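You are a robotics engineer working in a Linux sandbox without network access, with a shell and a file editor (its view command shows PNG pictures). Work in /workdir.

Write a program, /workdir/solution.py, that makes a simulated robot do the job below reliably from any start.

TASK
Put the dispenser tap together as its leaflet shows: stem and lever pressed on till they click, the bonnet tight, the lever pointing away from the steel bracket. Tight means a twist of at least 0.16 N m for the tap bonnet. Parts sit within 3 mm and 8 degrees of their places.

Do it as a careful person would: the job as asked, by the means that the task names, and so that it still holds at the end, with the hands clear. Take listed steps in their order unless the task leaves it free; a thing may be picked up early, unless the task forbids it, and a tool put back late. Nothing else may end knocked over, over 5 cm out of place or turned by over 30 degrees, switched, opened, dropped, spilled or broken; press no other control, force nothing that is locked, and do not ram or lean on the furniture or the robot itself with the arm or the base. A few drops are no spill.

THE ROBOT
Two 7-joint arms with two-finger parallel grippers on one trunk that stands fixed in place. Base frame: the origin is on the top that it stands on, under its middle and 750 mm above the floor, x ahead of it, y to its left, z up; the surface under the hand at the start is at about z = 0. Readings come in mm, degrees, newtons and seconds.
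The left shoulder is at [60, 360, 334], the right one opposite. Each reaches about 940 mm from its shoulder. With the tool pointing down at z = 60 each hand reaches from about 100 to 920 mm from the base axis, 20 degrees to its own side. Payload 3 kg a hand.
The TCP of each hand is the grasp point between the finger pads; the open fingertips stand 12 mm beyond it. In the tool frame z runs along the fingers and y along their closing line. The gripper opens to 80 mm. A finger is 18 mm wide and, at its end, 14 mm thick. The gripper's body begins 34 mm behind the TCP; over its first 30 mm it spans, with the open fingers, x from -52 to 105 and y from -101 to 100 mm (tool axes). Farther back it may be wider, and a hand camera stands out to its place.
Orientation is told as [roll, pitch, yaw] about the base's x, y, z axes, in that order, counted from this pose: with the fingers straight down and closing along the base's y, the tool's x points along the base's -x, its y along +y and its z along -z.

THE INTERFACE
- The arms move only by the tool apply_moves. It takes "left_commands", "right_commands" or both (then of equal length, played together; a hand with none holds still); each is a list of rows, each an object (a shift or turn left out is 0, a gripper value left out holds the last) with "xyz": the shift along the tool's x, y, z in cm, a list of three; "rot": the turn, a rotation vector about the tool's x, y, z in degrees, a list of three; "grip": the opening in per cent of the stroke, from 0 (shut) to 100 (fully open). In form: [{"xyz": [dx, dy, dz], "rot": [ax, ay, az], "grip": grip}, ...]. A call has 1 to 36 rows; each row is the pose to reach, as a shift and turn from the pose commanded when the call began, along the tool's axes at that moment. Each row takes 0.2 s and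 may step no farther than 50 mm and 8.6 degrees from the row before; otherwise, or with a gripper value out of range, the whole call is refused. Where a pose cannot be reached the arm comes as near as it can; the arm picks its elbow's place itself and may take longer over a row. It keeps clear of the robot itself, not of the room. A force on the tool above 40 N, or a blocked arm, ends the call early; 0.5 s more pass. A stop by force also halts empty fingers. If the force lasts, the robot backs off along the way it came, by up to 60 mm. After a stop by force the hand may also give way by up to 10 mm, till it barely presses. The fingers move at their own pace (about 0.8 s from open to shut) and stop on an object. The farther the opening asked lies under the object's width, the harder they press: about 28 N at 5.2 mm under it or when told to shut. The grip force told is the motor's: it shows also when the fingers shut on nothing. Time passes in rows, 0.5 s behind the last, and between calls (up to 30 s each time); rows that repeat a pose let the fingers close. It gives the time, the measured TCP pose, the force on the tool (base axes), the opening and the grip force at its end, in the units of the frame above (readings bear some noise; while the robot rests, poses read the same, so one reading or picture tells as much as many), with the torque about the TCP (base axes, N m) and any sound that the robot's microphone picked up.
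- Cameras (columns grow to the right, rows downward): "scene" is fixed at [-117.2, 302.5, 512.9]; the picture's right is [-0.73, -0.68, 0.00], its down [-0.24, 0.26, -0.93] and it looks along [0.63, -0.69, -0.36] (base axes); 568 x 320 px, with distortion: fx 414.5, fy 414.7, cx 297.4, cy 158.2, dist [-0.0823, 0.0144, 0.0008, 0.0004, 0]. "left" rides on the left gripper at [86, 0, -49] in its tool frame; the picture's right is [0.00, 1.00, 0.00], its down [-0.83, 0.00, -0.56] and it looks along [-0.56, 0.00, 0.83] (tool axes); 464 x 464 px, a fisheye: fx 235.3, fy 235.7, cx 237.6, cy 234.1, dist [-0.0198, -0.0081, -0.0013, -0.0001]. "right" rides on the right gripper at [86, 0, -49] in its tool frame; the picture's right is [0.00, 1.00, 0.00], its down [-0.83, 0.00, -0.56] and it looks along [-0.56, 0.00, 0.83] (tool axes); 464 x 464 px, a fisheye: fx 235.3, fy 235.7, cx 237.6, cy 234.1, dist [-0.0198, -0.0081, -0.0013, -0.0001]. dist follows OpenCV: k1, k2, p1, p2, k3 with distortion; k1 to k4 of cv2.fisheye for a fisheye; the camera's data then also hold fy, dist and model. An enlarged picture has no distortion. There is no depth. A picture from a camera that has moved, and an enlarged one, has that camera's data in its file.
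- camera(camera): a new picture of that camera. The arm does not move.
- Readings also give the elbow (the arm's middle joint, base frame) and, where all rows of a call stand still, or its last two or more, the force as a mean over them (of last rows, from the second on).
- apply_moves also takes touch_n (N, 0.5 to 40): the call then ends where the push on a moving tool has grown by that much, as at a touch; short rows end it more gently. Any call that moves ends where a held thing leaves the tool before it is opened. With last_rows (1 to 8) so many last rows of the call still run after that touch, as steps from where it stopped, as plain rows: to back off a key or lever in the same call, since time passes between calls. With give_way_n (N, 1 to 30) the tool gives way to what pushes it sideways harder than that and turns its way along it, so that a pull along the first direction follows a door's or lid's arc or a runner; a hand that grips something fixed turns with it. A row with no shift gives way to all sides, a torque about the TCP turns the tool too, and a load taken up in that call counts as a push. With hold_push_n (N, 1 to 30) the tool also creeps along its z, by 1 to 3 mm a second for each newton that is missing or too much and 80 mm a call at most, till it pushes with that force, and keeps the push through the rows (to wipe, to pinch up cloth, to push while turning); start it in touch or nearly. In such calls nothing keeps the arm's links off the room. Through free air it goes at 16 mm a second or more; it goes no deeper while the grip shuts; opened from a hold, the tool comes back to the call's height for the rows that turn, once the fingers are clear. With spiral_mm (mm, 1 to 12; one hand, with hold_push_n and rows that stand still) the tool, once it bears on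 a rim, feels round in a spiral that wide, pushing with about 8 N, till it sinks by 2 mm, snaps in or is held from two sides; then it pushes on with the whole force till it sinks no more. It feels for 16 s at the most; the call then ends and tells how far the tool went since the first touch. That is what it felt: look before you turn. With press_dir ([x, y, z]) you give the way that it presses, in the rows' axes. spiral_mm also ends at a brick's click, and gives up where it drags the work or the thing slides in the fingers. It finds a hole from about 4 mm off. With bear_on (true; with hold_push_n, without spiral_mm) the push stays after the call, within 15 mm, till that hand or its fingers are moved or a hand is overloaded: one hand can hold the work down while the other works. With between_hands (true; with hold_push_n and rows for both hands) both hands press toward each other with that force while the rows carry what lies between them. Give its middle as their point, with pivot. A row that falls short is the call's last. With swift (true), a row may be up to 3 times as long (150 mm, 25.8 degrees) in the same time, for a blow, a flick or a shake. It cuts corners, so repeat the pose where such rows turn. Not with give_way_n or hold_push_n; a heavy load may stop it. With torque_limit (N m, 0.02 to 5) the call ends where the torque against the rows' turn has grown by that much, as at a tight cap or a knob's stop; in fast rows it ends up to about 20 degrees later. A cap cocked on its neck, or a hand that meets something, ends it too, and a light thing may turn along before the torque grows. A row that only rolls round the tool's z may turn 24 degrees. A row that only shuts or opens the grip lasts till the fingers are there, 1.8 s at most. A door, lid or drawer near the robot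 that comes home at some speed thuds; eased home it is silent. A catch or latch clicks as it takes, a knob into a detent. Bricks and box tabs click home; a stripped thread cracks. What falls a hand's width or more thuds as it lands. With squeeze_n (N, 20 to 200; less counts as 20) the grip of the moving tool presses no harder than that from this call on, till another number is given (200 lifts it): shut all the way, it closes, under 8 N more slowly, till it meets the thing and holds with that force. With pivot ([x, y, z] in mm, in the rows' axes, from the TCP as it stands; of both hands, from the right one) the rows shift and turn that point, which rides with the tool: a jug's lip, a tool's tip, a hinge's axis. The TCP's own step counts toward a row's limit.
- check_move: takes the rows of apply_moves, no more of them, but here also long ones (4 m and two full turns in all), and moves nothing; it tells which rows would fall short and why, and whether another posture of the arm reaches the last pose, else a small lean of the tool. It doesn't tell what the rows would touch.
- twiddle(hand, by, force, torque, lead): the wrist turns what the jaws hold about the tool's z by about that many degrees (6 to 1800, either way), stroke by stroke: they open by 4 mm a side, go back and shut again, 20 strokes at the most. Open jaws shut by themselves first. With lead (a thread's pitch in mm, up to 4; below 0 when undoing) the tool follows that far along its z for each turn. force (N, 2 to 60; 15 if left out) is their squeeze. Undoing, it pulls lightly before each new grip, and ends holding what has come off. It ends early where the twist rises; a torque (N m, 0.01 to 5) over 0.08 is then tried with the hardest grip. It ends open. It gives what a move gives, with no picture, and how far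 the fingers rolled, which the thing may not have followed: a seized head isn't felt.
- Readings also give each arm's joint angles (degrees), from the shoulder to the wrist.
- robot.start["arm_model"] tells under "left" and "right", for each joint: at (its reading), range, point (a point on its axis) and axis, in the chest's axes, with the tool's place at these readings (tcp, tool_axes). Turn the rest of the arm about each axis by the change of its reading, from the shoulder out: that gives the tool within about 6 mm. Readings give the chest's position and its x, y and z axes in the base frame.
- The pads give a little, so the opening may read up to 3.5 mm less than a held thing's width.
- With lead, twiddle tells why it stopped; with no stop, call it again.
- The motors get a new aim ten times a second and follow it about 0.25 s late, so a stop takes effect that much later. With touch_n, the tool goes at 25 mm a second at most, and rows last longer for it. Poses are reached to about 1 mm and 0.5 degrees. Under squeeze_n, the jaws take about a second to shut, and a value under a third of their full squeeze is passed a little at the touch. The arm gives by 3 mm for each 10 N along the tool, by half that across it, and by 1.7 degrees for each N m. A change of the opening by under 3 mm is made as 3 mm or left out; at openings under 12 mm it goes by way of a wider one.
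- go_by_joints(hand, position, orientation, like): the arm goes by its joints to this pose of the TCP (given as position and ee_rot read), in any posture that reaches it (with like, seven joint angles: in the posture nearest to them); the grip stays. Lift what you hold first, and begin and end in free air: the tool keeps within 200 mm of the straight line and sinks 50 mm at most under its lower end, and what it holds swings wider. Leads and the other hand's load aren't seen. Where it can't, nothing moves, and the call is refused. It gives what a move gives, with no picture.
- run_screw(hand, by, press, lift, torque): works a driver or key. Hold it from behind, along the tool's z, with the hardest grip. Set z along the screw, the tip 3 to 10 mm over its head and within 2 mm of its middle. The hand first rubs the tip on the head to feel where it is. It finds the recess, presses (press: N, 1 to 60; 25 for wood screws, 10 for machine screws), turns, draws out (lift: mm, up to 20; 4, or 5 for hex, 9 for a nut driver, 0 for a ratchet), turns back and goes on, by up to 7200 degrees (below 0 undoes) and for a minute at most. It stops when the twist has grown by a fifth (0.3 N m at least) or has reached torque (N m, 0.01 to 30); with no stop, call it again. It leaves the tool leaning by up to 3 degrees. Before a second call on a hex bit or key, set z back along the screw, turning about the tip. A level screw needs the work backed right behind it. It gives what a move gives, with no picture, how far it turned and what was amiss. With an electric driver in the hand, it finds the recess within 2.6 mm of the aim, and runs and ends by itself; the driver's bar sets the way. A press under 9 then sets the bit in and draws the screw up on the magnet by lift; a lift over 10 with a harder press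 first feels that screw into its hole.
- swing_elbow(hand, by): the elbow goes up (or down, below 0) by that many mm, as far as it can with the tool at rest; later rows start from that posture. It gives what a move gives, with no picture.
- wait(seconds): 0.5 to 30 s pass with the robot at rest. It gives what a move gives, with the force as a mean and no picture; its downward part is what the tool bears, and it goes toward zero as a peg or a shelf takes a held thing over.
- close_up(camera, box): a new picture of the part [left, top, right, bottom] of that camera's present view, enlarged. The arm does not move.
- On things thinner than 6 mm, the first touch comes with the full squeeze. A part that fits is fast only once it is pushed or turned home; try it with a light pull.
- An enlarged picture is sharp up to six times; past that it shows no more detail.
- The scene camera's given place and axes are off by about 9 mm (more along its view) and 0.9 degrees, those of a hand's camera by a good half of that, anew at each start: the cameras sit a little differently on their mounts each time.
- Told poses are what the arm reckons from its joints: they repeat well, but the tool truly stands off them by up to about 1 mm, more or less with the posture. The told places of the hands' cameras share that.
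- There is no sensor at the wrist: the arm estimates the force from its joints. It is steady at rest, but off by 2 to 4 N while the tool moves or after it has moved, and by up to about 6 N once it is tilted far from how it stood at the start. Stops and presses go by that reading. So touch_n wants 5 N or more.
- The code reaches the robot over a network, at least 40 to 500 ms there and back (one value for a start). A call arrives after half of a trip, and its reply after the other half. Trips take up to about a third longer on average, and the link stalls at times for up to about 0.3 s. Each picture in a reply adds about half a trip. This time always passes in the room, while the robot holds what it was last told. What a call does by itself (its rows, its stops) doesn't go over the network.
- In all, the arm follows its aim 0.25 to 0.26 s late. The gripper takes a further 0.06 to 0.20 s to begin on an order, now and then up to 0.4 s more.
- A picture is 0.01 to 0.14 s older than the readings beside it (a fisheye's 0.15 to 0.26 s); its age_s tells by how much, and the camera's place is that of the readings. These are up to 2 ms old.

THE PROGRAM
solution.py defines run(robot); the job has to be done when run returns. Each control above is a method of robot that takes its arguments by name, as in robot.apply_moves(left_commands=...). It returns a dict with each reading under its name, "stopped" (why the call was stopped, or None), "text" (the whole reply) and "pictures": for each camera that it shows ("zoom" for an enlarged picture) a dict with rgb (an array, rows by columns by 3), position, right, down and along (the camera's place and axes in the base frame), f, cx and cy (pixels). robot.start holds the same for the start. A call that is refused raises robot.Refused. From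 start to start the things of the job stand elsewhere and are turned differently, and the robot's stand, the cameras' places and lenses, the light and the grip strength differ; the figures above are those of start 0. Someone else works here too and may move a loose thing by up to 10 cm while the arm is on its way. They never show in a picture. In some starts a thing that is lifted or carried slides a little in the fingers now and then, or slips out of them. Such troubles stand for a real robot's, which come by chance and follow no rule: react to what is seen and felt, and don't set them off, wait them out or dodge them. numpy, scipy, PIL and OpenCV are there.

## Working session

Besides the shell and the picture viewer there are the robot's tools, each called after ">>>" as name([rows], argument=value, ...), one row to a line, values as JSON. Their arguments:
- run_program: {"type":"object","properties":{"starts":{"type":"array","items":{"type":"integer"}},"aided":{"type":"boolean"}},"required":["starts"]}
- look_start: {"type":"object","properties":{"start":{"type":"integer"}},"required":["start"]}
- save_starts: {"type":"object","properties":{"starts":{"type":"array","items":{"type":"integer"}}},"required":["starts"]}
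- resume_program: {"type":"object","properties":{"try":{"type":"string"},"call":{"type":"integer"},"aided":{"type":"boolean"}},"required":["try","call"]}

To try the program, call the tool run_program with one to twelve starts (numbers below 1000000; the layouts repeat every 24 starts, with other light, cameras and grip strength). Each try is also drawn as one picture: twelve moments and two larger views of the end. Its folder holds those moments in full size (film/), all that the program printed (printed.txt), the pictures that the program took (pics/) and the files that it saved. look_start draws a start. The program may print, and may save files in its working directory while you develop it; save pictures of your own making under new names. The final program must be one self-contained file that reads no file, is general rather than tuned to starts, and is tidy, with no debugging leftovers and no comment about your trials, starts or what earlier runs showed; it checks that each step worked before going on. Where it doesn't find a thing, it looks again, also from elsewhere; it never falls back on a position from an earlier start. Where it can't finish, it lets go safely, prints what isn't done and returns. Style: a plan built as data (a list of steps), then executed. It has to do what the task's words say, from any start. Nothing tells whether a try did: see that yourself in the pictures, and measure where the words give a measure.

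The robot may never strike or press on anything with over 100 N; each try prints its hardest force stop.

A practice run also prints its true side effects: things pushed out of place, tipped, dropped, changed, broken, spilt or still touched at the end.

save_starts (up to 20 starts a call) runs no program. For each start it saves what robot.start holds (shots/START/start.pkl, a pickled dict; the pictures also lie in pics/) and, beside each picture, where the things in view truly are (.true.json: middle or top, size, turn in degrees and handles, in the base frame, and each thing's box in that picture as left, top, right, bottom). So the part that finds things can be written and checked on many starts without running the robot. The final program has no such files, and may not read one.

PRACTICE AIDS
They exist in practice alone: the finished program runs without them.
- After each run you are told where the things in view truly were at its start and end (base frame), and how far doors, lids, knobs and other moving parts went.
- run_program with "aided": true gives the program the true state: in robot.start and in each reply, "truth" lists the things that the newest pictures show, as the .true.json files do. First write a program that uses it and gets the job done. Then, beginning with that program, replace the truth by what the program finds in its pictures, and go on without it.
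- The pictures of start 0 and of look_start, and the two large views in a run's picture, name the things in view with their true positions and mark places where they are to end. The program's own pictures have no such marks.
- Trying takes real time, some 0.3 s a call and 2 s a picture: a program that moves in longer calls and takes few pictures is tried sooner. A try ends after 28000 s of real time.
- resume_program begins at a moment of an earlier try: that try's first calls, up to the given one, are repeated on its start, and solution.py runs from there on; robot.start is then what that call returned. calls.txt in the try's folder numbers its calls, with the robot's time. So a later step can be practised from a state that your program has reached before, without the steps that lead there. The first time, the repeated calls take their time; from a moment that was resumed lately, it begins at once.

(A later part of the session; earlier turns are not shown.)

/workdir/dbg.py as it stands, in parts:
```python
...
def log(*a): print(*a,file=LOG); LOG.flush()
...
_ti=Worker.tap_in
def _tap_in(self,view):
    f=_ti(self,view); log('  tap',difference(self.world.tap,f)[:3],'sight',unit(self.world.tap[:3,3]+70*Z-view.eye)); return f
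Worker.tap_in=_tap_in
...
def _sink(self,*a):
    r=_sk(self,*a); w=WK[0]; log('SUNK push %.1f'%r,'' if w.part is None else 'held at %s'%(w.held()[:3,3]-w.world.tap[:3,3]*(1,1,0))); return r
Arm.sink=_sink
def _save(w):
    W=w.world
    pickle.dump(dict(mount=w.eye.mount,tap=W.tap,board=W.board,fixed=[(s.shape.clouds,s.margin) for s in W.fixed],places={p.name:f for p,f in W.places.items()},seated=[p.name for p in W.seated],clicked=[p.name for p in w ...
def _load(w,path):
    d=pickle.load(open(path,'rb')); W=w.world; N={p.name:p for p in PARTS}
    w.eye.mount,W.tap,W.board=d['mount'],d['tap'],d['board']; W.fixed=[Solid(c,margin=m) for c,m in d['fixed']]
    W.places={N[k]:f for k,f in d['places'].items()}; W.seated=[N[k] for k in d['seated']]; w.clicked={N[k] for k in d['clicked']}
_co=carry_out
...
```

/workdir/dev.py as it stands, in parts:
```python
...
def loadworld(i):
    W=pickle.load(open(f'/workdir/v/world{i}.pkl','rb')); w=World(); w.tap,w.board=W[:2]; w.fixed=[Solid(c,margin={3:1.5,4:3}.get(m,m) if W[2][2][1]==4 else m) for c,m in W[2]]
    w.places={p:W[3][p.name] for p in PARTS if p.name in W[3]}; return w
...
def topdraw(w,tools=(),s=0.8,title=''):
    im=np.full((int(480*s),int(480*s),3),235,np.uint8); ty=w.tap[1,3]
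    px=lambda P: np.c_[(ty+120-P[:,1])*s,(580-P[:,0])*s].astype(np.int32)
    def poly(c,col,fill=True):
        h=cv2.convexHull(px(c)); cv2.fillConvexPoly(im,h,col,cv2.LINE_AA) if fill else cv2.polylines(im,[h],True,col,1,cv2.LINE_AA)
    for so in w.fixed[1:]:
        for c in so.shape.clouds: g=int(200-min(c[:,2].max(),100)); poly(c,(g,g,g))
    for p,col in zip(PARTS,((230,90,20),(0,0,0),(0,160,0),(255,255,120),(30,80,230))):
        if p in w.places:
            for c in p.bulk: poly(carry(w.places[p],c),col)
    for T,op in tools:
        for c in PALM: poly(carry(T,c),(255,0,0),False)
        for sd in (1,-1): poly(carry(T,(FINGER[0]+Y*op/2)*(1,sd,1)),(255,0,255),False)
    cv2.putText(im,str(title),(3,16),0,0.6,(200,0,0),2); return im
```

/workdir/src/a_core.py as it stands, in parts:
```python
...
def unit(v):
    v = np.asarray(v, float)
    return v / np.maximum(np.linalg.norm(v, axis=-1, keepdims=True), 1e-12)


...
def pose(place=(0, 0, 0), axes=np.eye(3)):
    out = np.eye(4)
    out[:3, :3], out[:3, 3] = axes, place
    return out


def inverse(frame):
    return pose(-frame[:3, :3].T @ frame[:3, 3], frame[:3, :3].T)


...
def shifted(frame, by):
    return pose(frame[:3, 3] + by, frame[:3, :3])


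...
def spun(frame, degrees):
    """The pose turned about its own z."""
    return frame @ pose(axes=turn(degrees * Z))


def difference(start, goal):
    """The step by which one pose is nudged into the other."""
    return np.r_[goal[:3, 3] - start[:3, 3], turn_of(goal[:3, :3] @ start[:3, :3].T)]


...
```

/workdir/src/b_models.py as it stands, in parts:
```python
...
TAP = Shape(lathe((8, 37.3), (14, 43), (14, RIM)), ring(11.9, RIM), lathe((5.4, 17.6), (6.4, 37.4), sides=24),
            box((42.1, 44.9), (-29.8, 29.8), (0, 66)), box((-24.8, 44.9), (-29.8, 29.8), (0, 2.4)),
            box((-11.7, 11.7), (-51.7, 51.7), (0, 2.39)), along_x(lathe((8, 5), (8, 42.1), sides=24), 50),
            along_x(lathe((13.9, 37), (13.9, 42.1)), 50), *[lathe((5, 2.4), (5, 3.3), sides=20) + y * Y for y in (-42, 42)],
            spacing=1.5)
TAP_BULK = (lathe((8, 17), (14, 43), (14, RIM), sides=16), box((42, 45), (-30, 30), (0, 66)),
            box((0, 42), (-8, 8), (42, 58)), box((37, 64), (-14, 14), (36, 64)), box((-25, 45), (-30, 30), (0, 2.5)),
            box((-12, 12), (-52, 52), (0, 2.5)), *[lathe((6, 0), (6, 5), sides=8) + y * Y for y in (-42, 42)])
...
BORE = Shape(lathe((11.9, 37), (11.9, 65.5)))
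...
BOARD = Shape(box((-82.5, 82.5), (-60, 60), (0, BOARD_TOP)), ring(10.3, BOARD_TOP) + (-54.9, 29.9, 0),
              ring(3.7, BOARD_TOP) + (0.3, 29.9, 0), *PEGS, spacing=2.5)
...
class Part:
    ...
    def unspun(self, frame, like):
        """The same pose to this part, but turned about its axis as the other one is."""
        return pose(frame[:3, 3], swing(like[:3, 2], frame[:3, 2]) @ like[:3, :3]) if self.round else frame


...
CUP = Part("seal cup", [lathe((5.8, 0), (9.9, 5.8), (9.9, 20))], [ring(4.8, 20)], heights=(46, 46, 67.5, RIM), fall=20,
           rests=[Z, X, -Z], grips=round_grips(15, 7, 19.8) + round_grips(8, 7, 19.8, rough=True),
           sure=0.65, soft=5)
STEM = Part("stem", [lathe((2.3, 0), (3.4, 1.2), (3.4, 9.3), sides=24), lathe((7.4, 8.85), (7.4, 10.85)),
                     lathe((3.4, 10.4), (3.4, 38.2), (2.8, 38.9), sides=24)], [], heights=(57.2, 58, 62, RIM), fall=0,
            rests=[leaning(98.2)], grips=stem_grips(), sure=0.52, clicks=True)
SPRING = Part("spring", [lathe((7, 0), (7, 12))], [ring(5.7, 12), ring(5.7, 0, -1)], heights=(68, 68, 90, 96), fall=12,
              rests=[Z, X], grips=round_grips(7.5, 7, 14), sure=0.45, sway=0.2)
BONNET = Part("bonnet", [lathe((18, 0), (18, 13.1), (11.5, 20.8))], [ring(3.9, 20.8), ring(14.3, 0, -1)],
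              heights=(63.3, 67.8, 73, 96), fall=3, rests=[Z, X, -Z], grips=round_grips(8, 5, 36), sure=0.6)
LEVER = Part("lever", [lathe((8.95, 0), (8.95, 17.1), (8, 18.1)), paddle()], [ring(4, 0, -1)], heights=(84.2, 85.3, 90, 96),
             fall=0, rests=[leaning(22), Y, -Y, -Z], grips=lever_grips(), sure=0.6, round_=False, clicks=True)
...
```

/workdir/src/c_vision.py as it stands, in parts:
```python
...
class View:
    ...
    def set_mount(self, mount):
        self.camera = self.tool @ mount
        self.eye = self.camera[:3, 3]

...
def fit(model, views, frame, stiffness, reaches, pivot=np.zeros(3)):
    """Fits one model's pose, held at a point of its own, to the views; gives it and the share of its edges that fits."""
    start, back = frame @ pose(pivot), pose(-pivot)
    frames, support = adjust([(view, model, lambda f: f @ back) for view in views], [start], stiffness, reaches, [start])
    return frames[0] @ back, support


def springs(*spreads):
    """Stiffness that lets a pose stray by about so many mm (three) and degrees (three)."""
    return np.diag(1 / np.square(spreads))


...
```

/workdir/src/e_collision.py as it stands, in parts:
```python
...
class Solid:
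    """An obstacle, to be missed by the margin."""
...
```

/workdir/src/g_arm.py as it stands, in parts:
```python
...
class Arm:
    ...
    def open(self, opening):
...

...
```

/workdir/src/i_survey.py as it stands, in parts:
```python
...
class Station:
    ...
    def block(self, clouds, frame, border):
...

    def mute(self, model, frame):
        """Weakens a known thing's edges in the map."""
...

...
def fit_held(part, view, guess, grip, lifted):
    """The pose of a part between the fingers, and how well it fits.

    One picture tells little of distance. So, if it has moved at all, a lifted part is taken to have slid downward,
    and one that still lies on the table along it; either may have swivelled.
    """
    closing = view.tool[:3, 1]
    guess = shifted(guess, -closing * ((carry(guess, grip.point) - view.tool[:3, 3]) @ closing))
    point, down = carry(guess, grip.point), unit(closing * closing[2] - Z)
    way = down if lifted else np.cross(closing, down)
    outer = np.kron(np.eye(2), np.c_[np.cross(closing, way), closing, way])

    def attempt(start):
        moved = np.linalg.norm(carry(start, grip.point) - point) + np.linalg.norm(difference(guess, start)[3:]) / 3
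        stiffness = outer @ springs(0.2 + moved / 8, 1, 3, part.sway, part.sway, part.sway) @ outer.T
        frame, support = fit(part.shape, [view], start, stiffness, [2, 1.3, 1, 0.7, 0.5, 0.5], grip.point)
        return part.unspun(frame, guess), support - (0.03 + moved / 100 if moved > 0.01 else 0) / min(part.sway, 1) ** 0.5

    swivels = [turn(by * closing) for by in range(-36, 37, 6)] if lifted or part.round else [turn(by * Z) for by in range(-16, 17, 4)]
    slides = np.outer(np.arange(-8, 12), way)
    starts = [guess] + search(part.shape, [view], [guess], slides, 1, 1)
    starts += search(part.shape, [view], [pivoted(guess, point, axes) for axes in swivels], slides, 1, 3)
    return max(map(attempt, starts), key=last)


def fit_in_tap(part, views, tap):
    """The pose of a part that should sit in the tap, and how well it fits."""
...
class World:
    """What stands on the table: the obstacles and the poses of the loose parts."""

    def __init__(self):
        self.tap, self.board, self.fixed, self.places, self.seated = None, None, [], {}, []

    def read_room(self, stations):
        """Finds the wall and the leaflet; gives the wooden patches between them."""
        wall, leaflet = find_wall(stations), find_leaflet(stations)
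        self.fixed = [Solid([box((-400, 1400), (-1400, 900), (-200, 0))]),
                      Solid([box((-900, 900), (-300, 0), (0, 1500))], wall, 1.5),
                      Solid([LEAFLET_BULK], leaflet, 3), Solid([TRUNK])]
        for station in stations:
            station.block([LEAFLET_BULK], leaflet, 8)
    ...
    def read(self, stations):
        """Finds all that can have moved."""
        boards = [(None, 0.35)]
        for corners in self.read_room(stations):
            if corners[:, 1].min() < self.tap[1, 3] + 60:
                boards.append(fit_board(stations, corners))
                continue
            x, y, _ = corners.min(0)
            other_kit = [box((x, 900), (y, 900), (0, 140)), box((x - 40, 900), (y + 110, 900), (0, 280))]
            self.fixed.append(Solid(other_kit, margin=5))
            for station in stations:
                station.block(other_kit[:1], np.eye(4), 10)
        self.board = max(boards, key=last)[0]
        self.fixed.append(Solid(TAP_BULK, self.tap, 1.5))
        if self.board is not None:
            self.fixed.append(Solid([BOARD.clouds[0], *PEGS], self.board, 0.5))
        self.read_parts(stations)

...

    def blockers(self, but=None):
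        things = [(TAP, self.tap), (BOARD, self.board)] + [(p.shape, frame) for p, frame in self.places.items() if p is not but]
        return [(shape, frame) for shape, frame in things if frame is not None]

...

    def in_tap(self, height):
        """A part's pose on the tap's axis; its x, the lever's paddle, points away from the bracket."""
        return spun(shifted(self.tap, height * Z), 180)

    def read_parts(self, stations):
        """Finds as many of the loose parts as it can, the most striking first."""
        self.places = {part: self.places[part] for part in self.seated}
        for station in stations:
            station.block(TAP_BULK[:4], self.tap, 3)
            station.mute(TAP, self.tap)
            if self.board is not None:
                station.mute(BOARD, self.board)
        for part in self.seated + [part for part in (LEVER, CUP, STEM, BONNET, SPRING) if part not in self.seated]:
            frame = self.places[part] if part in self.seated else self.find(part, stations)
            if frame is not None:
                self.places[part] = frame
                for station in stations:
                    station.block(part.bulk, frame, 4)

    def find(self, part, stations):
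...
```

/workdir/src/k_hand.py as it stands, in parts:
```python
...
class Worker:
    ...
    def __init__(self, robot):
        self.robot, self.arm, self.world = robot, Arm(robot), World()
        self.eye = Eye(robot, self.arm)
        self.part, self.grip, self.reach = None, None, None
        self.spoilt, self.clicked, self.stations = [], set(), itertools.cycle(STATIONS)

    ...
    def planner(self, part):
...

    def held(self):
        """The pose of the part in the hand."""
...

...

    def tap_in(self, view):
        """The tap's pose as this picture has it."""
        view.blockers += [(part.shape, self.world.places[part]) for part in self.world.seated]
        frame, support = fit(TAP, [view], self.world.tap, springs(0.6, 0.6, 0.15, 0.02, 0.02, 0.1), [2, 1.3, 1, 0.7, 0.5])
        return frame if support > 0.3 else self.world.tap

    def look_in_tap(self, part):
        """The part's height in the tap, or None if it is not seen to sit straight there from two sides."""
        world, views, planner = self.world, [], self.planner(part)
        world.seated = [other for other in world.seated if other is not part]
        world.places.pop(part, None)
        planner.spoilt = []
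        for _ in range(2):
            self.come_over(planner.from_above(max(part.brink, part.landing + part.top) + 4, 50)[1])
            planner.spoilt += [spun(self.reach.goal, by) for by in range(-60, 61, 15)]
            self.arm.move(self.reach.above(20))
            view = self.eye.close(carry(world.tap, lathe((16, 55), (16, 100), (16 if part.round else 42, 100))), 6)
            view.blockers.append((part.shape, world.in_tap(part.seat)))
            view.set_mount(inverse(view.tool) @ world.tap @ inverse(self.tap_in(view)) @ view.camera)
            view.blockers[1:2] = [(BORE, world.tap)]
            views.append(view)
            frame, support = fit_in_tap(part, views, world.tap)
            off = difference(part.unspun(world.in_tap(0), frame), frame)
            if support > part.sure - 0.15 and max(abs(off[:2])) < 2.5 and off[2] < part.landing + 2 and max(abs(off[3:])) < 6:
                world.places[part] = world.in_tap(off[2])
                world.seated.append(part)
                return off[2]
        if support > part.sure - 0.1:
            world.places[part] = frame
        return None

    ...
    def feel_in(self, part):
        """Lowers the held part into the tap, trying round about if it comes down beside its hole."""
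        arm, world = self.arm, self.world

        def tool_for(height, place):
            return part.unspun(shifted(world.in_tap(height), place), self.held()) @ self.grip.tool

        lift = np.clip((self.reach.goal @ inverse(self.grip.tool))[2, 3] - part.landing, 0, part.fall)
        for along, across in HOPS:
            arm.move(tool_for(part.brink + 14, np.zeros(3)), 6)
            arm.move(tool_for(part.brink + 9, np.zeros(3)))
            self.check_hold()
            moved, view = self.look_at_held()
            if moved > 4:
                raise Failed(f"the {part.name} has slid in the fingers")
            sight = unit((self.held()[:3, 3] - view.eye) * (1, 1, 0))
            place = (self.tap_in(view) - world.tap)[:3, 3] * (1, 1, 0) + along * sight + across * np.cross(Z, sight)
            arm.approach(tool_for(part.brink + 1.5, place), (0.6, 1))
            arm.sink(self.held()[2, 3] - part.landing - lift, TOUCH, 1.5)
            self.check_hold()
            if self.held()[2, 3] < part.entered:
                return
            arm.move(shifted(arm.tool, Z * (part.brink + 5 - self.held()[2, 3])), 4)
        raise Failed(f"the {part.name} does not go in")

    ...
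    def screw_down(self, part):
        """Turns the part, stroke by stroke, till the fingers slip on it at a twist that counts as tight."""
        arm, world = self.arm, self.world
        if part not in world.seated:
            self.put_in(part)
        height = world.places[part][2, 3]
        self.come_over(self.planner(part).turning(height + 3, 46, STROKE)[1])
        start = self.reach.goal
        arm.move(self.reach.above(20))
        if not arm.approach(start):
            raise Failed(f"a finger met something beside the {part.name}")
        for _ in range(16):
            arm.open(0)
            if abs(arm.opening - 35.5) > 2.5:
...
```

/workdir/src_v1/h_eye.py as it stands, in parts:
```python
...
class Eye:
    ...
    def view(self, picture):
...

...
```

```bash
cd /workdir && python3 - <<'EOF'
p='src/i_survey.py'; s=open(p).read()
s=s.replace('''        stiffness = outer @ springs(0.2 + moved / 8, 1, 3, part.sway, part.sway, part.sway) @ outer.T
''','''        stiffness = outer @ springs(0.2 + moved / 8, 1, 3, part.sway, part.sway, part.sway) @ outer.T
        stiffness[:3, :3] += np.outer(sight, sight) / (0.35 + moved / 8) ** 2
''')
s=s.replace('''    way = down if lifted else np.cross(closing, down)
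''','''    way, sight = down if lifted else np.cross(closing, down), unit(point - view.eye)
''')
s=s.replace('''    """What stands on the table: the obstacles and the poses of the loose parts."""

    def __init__(self):
        self.tap, self.board, self.fixed, self.places, self.seated = None, None, [], {}, []
''','''    """What stands on the table: the obstacles, the poses of the loose parts and the heights of those in the tap."""

    def __init__(self):
        self.tap, self.board, self.fixed, self.places, self.seated = None, None, [], {}, {}
''')
s=s.replace('''        self.fixed.append(Solid(TAP_BULK, self.tap, 1.5))
''','')
a=s.index('    def blockers(self'); b=s.index('    def in_tap(')
s=s[:a]+'''    def parts(self, but=None):
        frames = {**self.places, **{part: self.in_tap(height) for part, height in self.seated.items()}}
        return [(part, frame) for part, frame in frames.items() if part is not but]

    def blockers(self, but=None):
        things = [(TAP, self.tap), (BOARD, self.board)] + [(part.shape, frame) for part, frame in self.parts(but)]
        return [(shape, frame) for shape, frame in things if frame is not None]

    def solids(self, but=None):
        tap = [] if self.tap is None else [Solid(TAP_BULK, self.tap, 1.5)]
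        return self.fixed + tap + [Solid(part.bulk, frame, 1) for part, frame in self.parts(but)]

'''+s[b:]
s=s.replace('''        self.places = {part: self.places[part] for part in self.seated}
''','''        self.places = {}
''')
s=s.replace('''            station.mute(TAP, self.tap)
''','''            station.mute(TAP, self.tap)
            for part, frame in self.parts():
                station.block(part.bulk, frame, 4)
''')
s=s.replace('''        for part in self.seated + [part for part in (LEVER, CUP, STEM, BONNET, SPRING) if part not in self.seated]:
            frame = self.places[part] if part in self.seated else self.find(part, stations)
''','''        for part in (LEVER, CUP, STEM, BONNET, SPRING):
            frame = None if part in self.seated else self.find(part, stations)
''')
open(p,'w').write(s)
p='src/k_hand.py'; s=open(p).read()
a=s.index('    def tap_in('); b=s.index('    def look_in_tap(')
s=s[:a]+'''    def tap_in(self, view):
        """The tap's pose as this close picture has it; the mean of all such becomes the pose to go by."""
        world = self.world
        view.blockers += [(part.shape, frame) for part, frame in world.parts()]
        frame, support = fit(TAP, [view], world.tap, springs(0.6, 0.6, 0.15, 0.02, 0.02, 0.1), [2.5, 2, 1.3, 1, 0.7, 0.5])
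        if support < 0.3:
            return world.tap
        self.tap_sightings += 1
        world.tap = shifted(world.tap, (frame - world.tap)[:3, 3] * (1, 1, 0) / (self.tap_sightings + 0.5))
        return frame

'''+s[b:]
s=s.replace("self.part, self.grip, self.reach = None, None, None","self.part, self.grip, self.reach, self.tap_sightings = None, None, None, 0")
s=s.replace('''        world.seated = [other for other in world.seated if other is not part]
''','''        world.seated.pop(part, None)
''')
s=s.replace('''            view.set_mount(inverse(view.tool) @ world.tap @ inverse(self.tap_in(view)) @ view.camera)
            view.blockers[1:2] = [(BORE, world.tap)]
            views.append(view)
            frame, support = fit_in_tap(part, views, world.tap)
            off = difference(part.unspun(world.in_tap(0), frame), frame)
''','''            view.set_mount(inverse(view.tool) @ tap @ inverse(self.tap_in(view)) @ view.camera)
            view.blockers[1:2] = [(BORE, tap)]
            views.append(view)
            frame, support = fit_in_tap(part, views, tap)
            off = difference(part.unspun(spun(tap, 180), frame), frame)
''')
s=s.replace("world, views, planner = self.world, [], self.planner(part)","world, tap, views, planner = self.world, self.world.tap, [], self.planner(part)")
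s=s.replace('''                world.places[part] = world.in_tap(off[2])
                world.seated.append(part)
''','''                world.seated[part] = off[2]
''')
s=s.replace("height = world.places[part][2, 3]","height = world.seated[part]")
s=s.replace('''            place = (self.tap_in(view) - world.tap)[:3, 3] * (1, 1, 0) + along * sight + across * np.cross(Z, sight)
''','''            place = self.tap_in(view)[:3, 3] + along * sight + across * np.cross(Z, sight)
''')
s=s.replace('''        def tool_for(height, place):
            return part.unspun(shifted(world.in_tap(height), place), self.held()) @ self.grip.tool
''','''        def tool_for(height, place):
            return part.unspun(pose(place + height * Z, world.in_tap(0)[:3, :3]), self.held()) @ self.grip.tool
''')
s=s.replace("14, np.zeros(3)), 6)","14, world.tap[:3, 3]), 6)").replace("9, np.zeros(3)))","9, world.tap[:3, 3]))")
s=s.replace("place = self.tap_in(view)[:3, 3] + along","place = self.tap_in(view)[:3, 3] * (1, 1, 0) + along")
open(p,'w').write(s)
p='dbg.py'; s=open(p).read()
s=s.replace("seated=[p.name for p in W.seated]","seated={p.name:h for p,h in W.seated.items()}").replace("W.seated=[N[k] for k in d['seated']]","W.seated={N[k]:h for k,h in d['seated'].items()}")
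s=s.replace("""f=_ti(self,view); log('  tap',difference(self.world.tap,f)[:3],'sight',unit(self.world.tap[:3,3]+70*Z-view.eye)); return f""","""t=self.world.tap; f=_ti(self,view); log('  tap',f[:3,3],'by',difference(t,f)[:3],'sight',unit(self.world.tap[:3,3]+70*Z-view.eye)); return f""")
s=s.replace("'held at %s'%(w.held()[:3,3]-w.world.tap[:3,3]*(1,1,0))","'held at %s'%w.held()[:3,3]")
open(p,'w').write(s)
p='dev.py'; s=open(p).read()
s=s.replace("for c,m in W[2]]","for c,m in W[2] if len(c)!=len(TAP_BULK)]").replace("for so in w.fixed[1:]:","for so in w.fixed[1:]+[Solid(TAP_BULK,w.tap)]:")
open(p,'w').write(s)
EOF
./mk.sh dbg.py
```

```text
(no output)
```

>>> run_program(starts=[0,1,2,3,4,5], aided=true)

```text
start 0: the program ran to its end; ended at 513 s after 402 calls; force stops 0; side effects: none; picture: runs/024_start0/film.png
truly, at the start (base frame, mm): seal cup middle [284.0, -540.0, 10.0], turned 161.0 degrees; tap spring middle [496.0, -467.0, 6.0], turned 37.0 degrees; valve stem middle [385.0, -584.0, 6.0], turned -176.0 degrees; tap bonnet middle [453.0, -408.0, 10.0], turned -152.0 degrees; blue tap lever middle [255.0, -455.0, 20.0], turned 144.0 degrees; mill spindle middle [403.0, -95.0, 68.0], turned -90.0 degrees; tap parts board middle [256.0, -394.0, 13.0], turned -69.0 degrees; spring collar middle [403.0, -41.0, 18.0], turned -90.0 degrees; mill spring middle [403.0, 13.0, 20.0], turned -90.0 degrees; grind ring middle [406.0, 67.0, 21.0], turned -90.0 degrees; domed nut middle [346.0, -98.0, 23.0], turned -90.0 degrees; thumb nut middle [346.0, -44.0, 21.0], turned -90.0 degrees; thumb nut middle [346.0, 9.0, 21.0], turned -90.0 degrees; mill parts board middle [348.0, -15.0, 11.0], turned -90.0 degrees; cone burr middle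 [342.0, 65.0, 23.0], turned -90.0 degrees; crank knob middle [290.0, -70.0, 29.0], turned -90.0 degrees
truly, at the end (base frame, mm): seal cup middle [285.0, -540.0, 10.0], turned 154.0 degrees; tap spring middle [496.0, -467.0, 6.0], turned 37.0 degrees; valve stem middle [385.0, -584.0, 6.0], turned -176.0 degrees; tap bonnet middle [453.0, -408.0, 10.0], turned -152.0 degrees; blue tap lever middle [255.0, -455.0, 20.0], turned 144.0 degrees; mill spindle middle [403.0, -95.0, 68.0], turned -90.0 degrees; domed nut middle [346.0, -98.0, 23.0], turned -90.0 degrees; crank knob middle [290.0, -70.0, 29.0], turned -90.0 degrees; hand mill leaflet middle [642.0, 230.0, 133.0], turned -90.0 degrees; tap parts board middle [256.0, -394.0, 13.0], turned -69.0 degrees; thumb nut middle [346.0, -44.0, 21.0], turned -90.0 degrees; spring collar middle [403.0, -41.0, 18.0], turned -90.0 degrees; mill parts board middle [348.0, -15.0, 11.0], turned -90.0 degrees; thumb nut middle [346.0, 9.0, 21.0], turned -90.0 degrees; mill spring middle [403.0, 13.0, 20.0], turned -90.0 degrees; mill case middle [333.0, 200.0, 69.0], turned -90.0 degrees
While trying to put the seal cup into the body: the seal cup is not in the fingers
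While trying to put the seal cup into the body: the seal cup is not in the fingers
While trying to put the seal cup into the body: the seal cup is not in the fingers
While trying to put the seal cup into the body: the seal cup is not in the fingers
While trying to put the seal cup into the body: the seal cup is not in the fingers
While trying to put the seal cup into the body: the seal cup is not in the fingers
While trying to put the seal cup into the body: the seal cup is not in the fingers
Not done: put the seal cup into the body; put the stem into the seal cup; press the stem till it clicks; put the spring over the stem; put the bonnet on the body; screw the bonnet tight; put the lever on the stem, pointing away from the bracket; press the lever till it clicks

start 1: the program ran to its end; ended at 814 s after 595 calls; force stops 0; side effects: none; picture: runs/024_start1/film.png
truly, at the start (base frame, mm): seal cup middle [273.0, -275.0, 10.0], turned 19.0 degrees; tap spring middle [411.0, -393.0, 6.0], turned 44.0 degrees; valve stem middle [441.0, -287.0, 6.0], turned 8.0 degrees; tap bonnet middle [435.0, -510.0, 10.0], turned -155.0 degrees; blue tap lever middle [353.0, -490.0, 19.0], turned 147.0 degrees; mill spindle middle [403.0, -95.0, 68.0], turned -90.0 degrees; spring collar middle [403.0, -41.0, 18.0], turned -90.0 degrees; mill spring middle [403.0, 13.0, 20.0], turned -90.0 degrees; grind ring middle [406.0, 67.0, 21.0], turned -90.0 degrees; tap parts board middle [322.0, -522.0, 13.0], turned -102.0 degrees; hand mill leaflet middle [642.0, 230.0, 133.0], turned -90.0 degrees; thumb nut middle [346.0, -44.0, 21.0], turned -90.0 degrees; thumb nut middle [346.0, 9.0, 21.0], turned -90.0 degrees; domed nut middle [346.0, -98.0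, 23.0], turned -90.0 degrees; mill parts board middle [348.0, -15.0, 11.0], turned -90.0 degrees; cone burr middle [342.0, 65.0, 23.0], turned -90.0 degrees
truly, at the end (base frame, mm): seal cup middle [338.0, -315.0, 56.0], turned 44.0 degrees; tap spring middle [339.0, -316.0, 74.0], turned -48.0 degrees; valve stem middle [338.0, -315.0, 77.0], turned -28.0 degrees; tap bonnet middle [338.0, -315.0, 73.0], turned 48.0 degrees; blue tap lever middle [322.0, -315.0, 93.0], turned -90.0 degrees; mill spindle middle [403.0, -95.0, 68.0], turned -90.0 degrees; domed nut middle [346.0, -98.0, 23.0], turned -90.0 degrees; crank knob middle [290.0, -70.0, 29.0], turned -90.0 degrees; hand mill leaflet middle [642.0, 230.0, 133.0], turned -90.0 degrees; thumb nut middle [346.0, -44.0, 21.0], turned -90.0 degrees; spring collar middle [403.0, -41.0, 18.0], turned -90.0 degrees; dispenser tap leaflet middle [607.0, -359.0, 133.0], turned -80.0 degrees; mill parts board middle [348.0, -15.0, 11.0], turned -90.0 degrees; thumb nut middle [346.0, 9.0, 21.0], turned -90.0 degrees; mill spring middle [403.0, 13.0, 20.0], turned -90.0 degrees; mill case middle [333.0, 200.0, 69.0], turned -90.0 degrees
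While trying to put the spring over the stem: the hand has no room round the spring
While trying to put the spring over the stem: the spring is not in the fingers
While trying to put the spring over the stem: the hand has no room round the spring
The tap is assembled.

start 2: the program ran to its end; ended at 565 s after 415 calls; force stops 0; side effects: none; picture: runs/024_start2/film.png
truly, at the start (base frame, mm): seal cup middle [403.0, -654.0, 10.0], turned 50.0 degrees; tap spring middle [277.0, -517.0, 20.0], turned -104.0 degrees; valve stem middle [417.0, -605.0, 6.0], turned -13.0 degrees; tap bonnet middle [201.0, -624.0, 10.0], turned 72.0 degrees; blue tap lever middle [377.0, -427.0, 6.0], turned 136.0 degrees; dispenser tap leaflet middle [568.0, -400.0, 133.0], turned -83.0 degrees; tap parts board middle [298.0, -545.0, 13.0], turned -90.0 degrees; hand mill leaflet middle [592.0, 180.0, 133.0], turned -90.0 degrees; mill spindle middle [353.0, -145.0, 68.0], turned -90.0 degrees; mill spring middle [353.0, -37.0, 20.0], turned -90.0 degrees; spring collar middle [353.0, -91.0, 18.0], turned -90.0 degrees; grind ring middle [356.0, 17.0, 21.0], turned -90.0 degrees; domed nut middle [296.0, -148.0, 23.0], turned -90.0 degrees; thumb nut middle [296.0, -41.0, 21.0], turned -90.0 degrees; thumb nut middle [296.0, -94.0, 21.0], turned -90.0 degrees; crank knob middle [240.0, -120.0, 29.0], turned -90.0 degrees
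truly, at the end (base frame, mm): seal cup middle [288.0, -365.0, 56.0], turned -66.0 degrees; tap spring middle [277.0, -517.0, 20.0], turned -104.0 degrees; valve stem middle [419.0, -321.0, 6.0], turned -172.0 degrees; tap bonnet middle [201.0, -624.0, 10.0], turned 72.0 degrees; blue tap lever middle [377.0, -427.0, 6.0], turned 136.0 degrees; mill spindle middle [353.0, -145.0, 68.0], turned -90.0 degrees; domed nut middle [296.0, -148.0, 23.0], turned -90.0 degrees; crank knob middle [240.0, -120.0, 29.0], turned -90.0 degrees; thumb nut middle [296.0, -94.0, 21.0], turned -90.0 degrees; spring collar middle [353.0, -91.0, 18.0], turned -90.0 degrees; hand mill leaflet middle [592.0, 180.0, 133.0], turned -90.0 degrees; mill parts board middle [298.0, -65.0, 11.0], turned -90.0 degrees; thumb nut middle [296.0, -41.0, 21.0], turned -90.0 degrees; dispenser tap leaflet middle [568.0, -400.0, 133.0], turned -83.0 degrees; mill spring middle [353.0, -37.0, 20.0], turned -90.0 degrees; mill crank middle [238.0, -19.0, 25.0], turned -90.0 degrees
While trying to put the stem into the seal cup: the stem is not in the fingers
While trying to put the stem into the seal cup: the hand has no room round the stem
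While trying to put the stem into the seal cup: the hand has no room round the stem
While trying to put the stem into the seal cup: the hand has no room round the stem
While trying to put the stem into the seal cup: the hand has no room round the stem
While trying to put the stem into the seal cup: the hand has no room round the stem
While trying to put the stem into the seal cup: the hand has no room round the stem
Not done: put the stem into the seal cup; press the stem till it clicks; put the spring over the stem; put the bonnet on the body; screw the bonnet tight; put the lever on the stem, pointing away from the bracket; press the lever till it clicks

start 3: the program ran to its end; ended at 547 s after 399 calls; force stops 0; side effects: tap lever is still touched; picture: runs/024_start3/film.png
truly, at the start (base frame, mm): seal cup middle [236.0, -573.0, 10.0], turned 128.0 degrees; tap spring middle [455.0, -338.0, 6.0], turned 5.0 degrees; valve stem middle [269.0, -313.0, 6.0], turned -10.0 degrees; tap bonnet middle [454.0, -540.0, 10.0], turned 10.0 degrees; blue tap lever middle [337.0, -576.0, 11.0], turned -151.0 degrees; mill spindle middle [403.0, -95.0, 68.0], turned -90.0 degrees; mill spring middle [403.0, 13.0, 20.0], turned -90.0 degrees; spring collar middle [403.0, -41.0, 18.0], turned -90.0 degrees; grind ring middle [406.0, 67.0, 21.0], turned -90.0 degrees; thumb nut middle [346.0, 9.0, 21.0], turned -90.0 degrees; thumb nut middle [346.0, -44.0, 21.0], turned -90.0 degrees; cone burr middle [342.0, 65.0, 23.0], turned -90.0 degrees; hand mill leaflet middle [642.0, 230.0, 133.0], turned -90.0 degrees; mill parts board middle [348.0, -15.0, 11.0], turned -90.0 degrees; domed nut middle [346.0, -98.0, 23.0], turned -90.0 degrees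; tap parts board middle [348.0, -495.0, 13.0], turned -90.0 degrees
truly, at the end (base frame, mm): tap spring middle [339.0, -314.0, 74.0], turned -132.0 degrees; valve stem middle [338.0, -315.0, 77.0], turned -112.0 degrees; tap bonnet middle [338.0, -315.0, 73.0], turned 85.0 degrees; blue tap lever middle [337.0, -574.0, 55.0], turned -159.0 degrees; tap parts board middle [348.0, -495.0, 13.0], turned -90.0 degrees; dispenser tap leaflet middle [624.0, -409.0, 133.0], turned -86.0 degrees; hand mill leaflet middle [642.0, 230.0, 133.0], turned -90.0 degrees; mill case middle [333.0, 200.0, 69.0], turned -90.0 degrees; ring burr middle [423.0, 355.0, 9.0], turned -90.0 degrees; grind ring middle [406.0, 67.0, 21.0], turned -90.0 degrees; cone burr middle [342.0, 65.0, 23.0], turned -90.0 degrees
While trying to put the bonnet on the body: it found no way there; nothing moved
While trying to put the lever on the stem, pointing away from the bracket: the hand has no room to work there
While trying to put the lever on the stem, pointing away from the bracket: the hand has no room to work there
While trying to put the lever on the stem, pointing away from the bracket: the hand has no room to work there
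While trying to put the lever on the stem, pointing away from the bracket: the hand has no room to work there
While trying to put the lever on the stem, pointing away from the bracket: the hand has no room to work there
While trying to put the lever on the stem, pointing away from the bracket: the hand has no room to work there
While trying to put the lever on the stem, pointing away from the bracket: the hand has no room to work there
While trying to take the hand away: there is no place for the lever
While trying to take the hand away: there is no place for the lever
While trying to take the hand away: there is no place for the lever
While trying to take the hand away: there is no place for the lever
While trying to take the hand away: there is no place for the lever
While trying to take the hand away: there is no place for the lever
While trying to take the hand away: there is no place for the lever
Not done: put the lever on the stem, pointing away from the bracket; press the lever till it clicks; take the hand away

start 4: the program ran to its end; ended at 254 s after 182 calls; force stops 1, the hardest at 40 N; side effects: tap stem is still touched; picture: runs/024_start4/film.png
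truly, at the start (base frame, mm): seal cup middle [462.0, -384.0, 10.0], turned 177.0 degrees; tap spring middle [324.0, -397.0, 20.0], turned -131.0 degrees; valve stem middle [441.0, -309.0, 6.0], turned 139.0 degrees; tap bonnet middle [246.0, -476.0, 10.0], turned -46.0 degrees; blue tap lever middle [349.0, -279.0, 6.0], turned 85.0 degrees; dispenser tap leaflet middle [599.0, -202.0, 133.0], turned -88.0 degrees; mill spindle middle [403.0, 5.0, 68.0], turned -90.0 degrees; spring collar middle [403.0, 59.0, 18.0], turned -90.0 degrees; domed nut middle [346.0, 2.0, 23.0], turned -90.0 degrees; tap parts board middle [348.0, -395.0, 13.0], turned -90.0 degrees; thumb nut middle [346.0, 56.0, 21.0], turned -90.0 degrees; mill spring middle [403.0, 113.0, 20.0], turned -90.0 degrees; crank knob middle [290.0, 30.0, 29.0], turned -90.0 degrees; mill parts board middle [348.0, 85.0, 11.0], turned -90.0 degrees; thumb nut middle [346.0, 109.0, 21.0], turned -90.0 degrees; grind ring middle [406.0, 167.0, 21.0], turned -90.0 degrees
truly, at the end (base frame, mm): seal cup middle [337.0, -215.0, 56.0], turned 25.0 degrees; tap spring middle [324.0, -397.0, 20.0], turned -131.0 degrees; valve stem middle [445.0, -308.0, 51.0], turned 57.0 degrees; tap bonnet middle [246.0, -476.0, 10.0], turned -46.0 degrees; blue tap lever middle [349.0, -279.0, 6.0], turned 85.0 degrees; tap parts board middle [348.0, -395.0, 13.0], turned -90.0 degrees; dispenser tap leaflet middle [599.0, -202.0, 133.0], turned -88.0 degrees; mill spindle middle [403.0, 5.0, 68.0], turned -90.0 degrees; domed nut middle [346.0, 2.0, 23.0], turned -90.0 degrees; hand mill leaflet middle [642.0, 330.0, 133.0], turned -90.0 degrees; crank knob middle [290.0, 30.0, 29.0], turned -90.0 degrees; spring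 collar middle [403.0, 59.0, 18.0], turned -90.0 degrees; thumb nut middle [346.0, 56.0, 21.0], turned -90.0 degrees; mill case middle [333.0, 300.0, 69.0], turned -90.0 degrees; grind ring middle [406.0, 167.0, 21.0], turned -90.0 degrees; mill spring middle [403.0, 113.0, 20.0], turned -90.0 degrees
While trying to put the seal cup into the body: the seal cup does not sit in the tap
While trying to put the seal cup into the body: the seal cup is not in the fingers
While trying to put the stem into the seal cup: the hand has no room to work there
While trying to put the stem into the seal cup: the hand has no room to work there
While trying to put the stem into the seal cup: the hand has no room to work there
While trying to put the stem into the seal cup: the hand has no room to work there
While trying to put the stem into the seal cup: the hand has no room to work there
While trying to put the stem into the seal cup: the hand has no room to work there
While trying to put the stem into the seal cup: the hand has no room to work there
While trying to take the hand away: there is no place for the stem
While trying to take the hand away: there is no place for the stem
While trying to take the hand away: there is no place for the stem
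While trying to take the hand away: there is no place for the stem
While trying to take the hand away: there is no place for the stem
While trying to take the hand away: there is no place for the stem
While trying to take the hand away: there is no place for the stem
Not done: put the stem into the seal cup; press the stem till it clicks; put the spring over the stem; put the bonnet on the body; screw the bonnet tight; put the lever on the stem, pointing away from the bracket; press the lever till it clicks; take the hand away

start 5: the program ran to its end; ended at 550 s after 436 calls; force stops 0; side effects: tap lever is still touched; picture: runs/024_start5/film.png
truly, at the start (base frame, mm): seal cup middle [221.0, -234.0, 10.0], turned 31.0 degrees; tap spring middle [404.0, -395.0, 20.0], turned -43.0 degrees; valve stem middle [460.0, -273.0, 6.0], turned -112.0 degrees; tap bonnet middle [336.0, -285.0, 10.0], turned 108.0 degrees; blue tap lever middle [253.0, -473.0, 6.0], turned 115.0 degrees; mill spindle middle [403.0, 5.0, 68.0], turned -90.0 degrees; spring collar middle [403.0, 59.0, 18.0], turned -90.0 degrees; domed nut middle [346.0, 2.0, 23.0], turned -90.0 degrees; mill spring middle [403.0, 113.0, 20.0], turned -90.0 degrees; thumb nut middle [346.0, 56.0, 21.0], turned -90.0 degrees; thumb nut middle [346.0, 109.0, 21.0], turned -90.0 degrees; crank knob middle [290.0, 30.0, 29.0], turned -90.0 degrees; mill parts board middle [348.0, 85.0, 11.0], turned -90.0 degrees; grind ring middle [406.0, 167.0, 21.0], turned -90.0 degrees; cone burr middle [342.0, 165.0, 23.0], turned -90.0 degrees; tap parts board middle [348.0, -395.0, 13.0], turned -90.0 degrees
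truly, at the end (base frame, mm): seal cup middle [338.0, -215.0, 56.0], turned 74.0 degrees; tap spring middle [337.0, -215.0, 74.0], turned 22.0 degrees; valve stem middle [337.0, -215.0, 77.0], turned -109.0 degrees; tap bonnet middle [338.0, -215.0, 73.0], turned 86.0 degrees; blue tap lever middle [253.0, -461.0, 51.0], turned 144.0 degrees; tap parts board middle [348.0, -395.0, 13.0], turned -90.0 degrees; hand mill leaflet middle [642.0, 330.0, 133.0], turned -90.0 degrees; dispenser tap leaflet middle [607.0, -305.0, 133.0], turned -90.0 degrees; mill case middle [333.0, 300.0, 69.0], turned -90.0 degrees; grind ring middle [406.0, 167.0, 21.0], turned -90.0 degrees; mill spring middle [403.0, 113.0, 20.0], turned -90.0 degrees; cone burr middle [342.0, 165.0, 23.0], turned -90.0 degrees; mill spindle middle [403.0, 5.0, 68.0], turned -90.0 degrees; thumb nut middle [346.0, 109.0, 21.0], turned -90.0 degrees; spring collar middle [403.0, 59.0, 18.0], turned -90.0 degrees; ring burr middle [423.0, 455.0, 9.0], turned -90.0 degrees
While trying to put the spring over the stem: the spring is not where it was
While trying to put the spring over the stem: the spring is not in the fingers
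While trying to put the lever on the stem, pointing away from the bracket: the hand has no room to work there
While trying to put the lever on the stem, pointing away from the bracket: the hand has no room to work there
While trying to put the lever on the stem, pointing away from the bracket: the hand has no room to work there
While trying to put the lever on the stem, pointing away from the bracket: the hand has no room to work there
While trying to put the lever on the stem, pointing away from the bracket: the hand has no room to work there
While trying to put the lever on the stem, pointing away from the bracket: the hand has no room to work there
While trying to put the lever on the stem, pointing away from the bracket: the hand has no room to work there
While trying to take the hand away: there is no place for the lever
While trying to take the hand away: there is no place for the lever
While trying to take the hand away: there is no place for the lever
While trying to take the hand away: there is no place for the lever
While trying to take the hand away: there is no place for the lever
While trying to take the hand away: there is no place for the lever
While trying to take the hand away: there is no place for the lever
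Not done: put the lever on the stem, pointing away from the bracket; press the lever till it clicks; take the hand away
```

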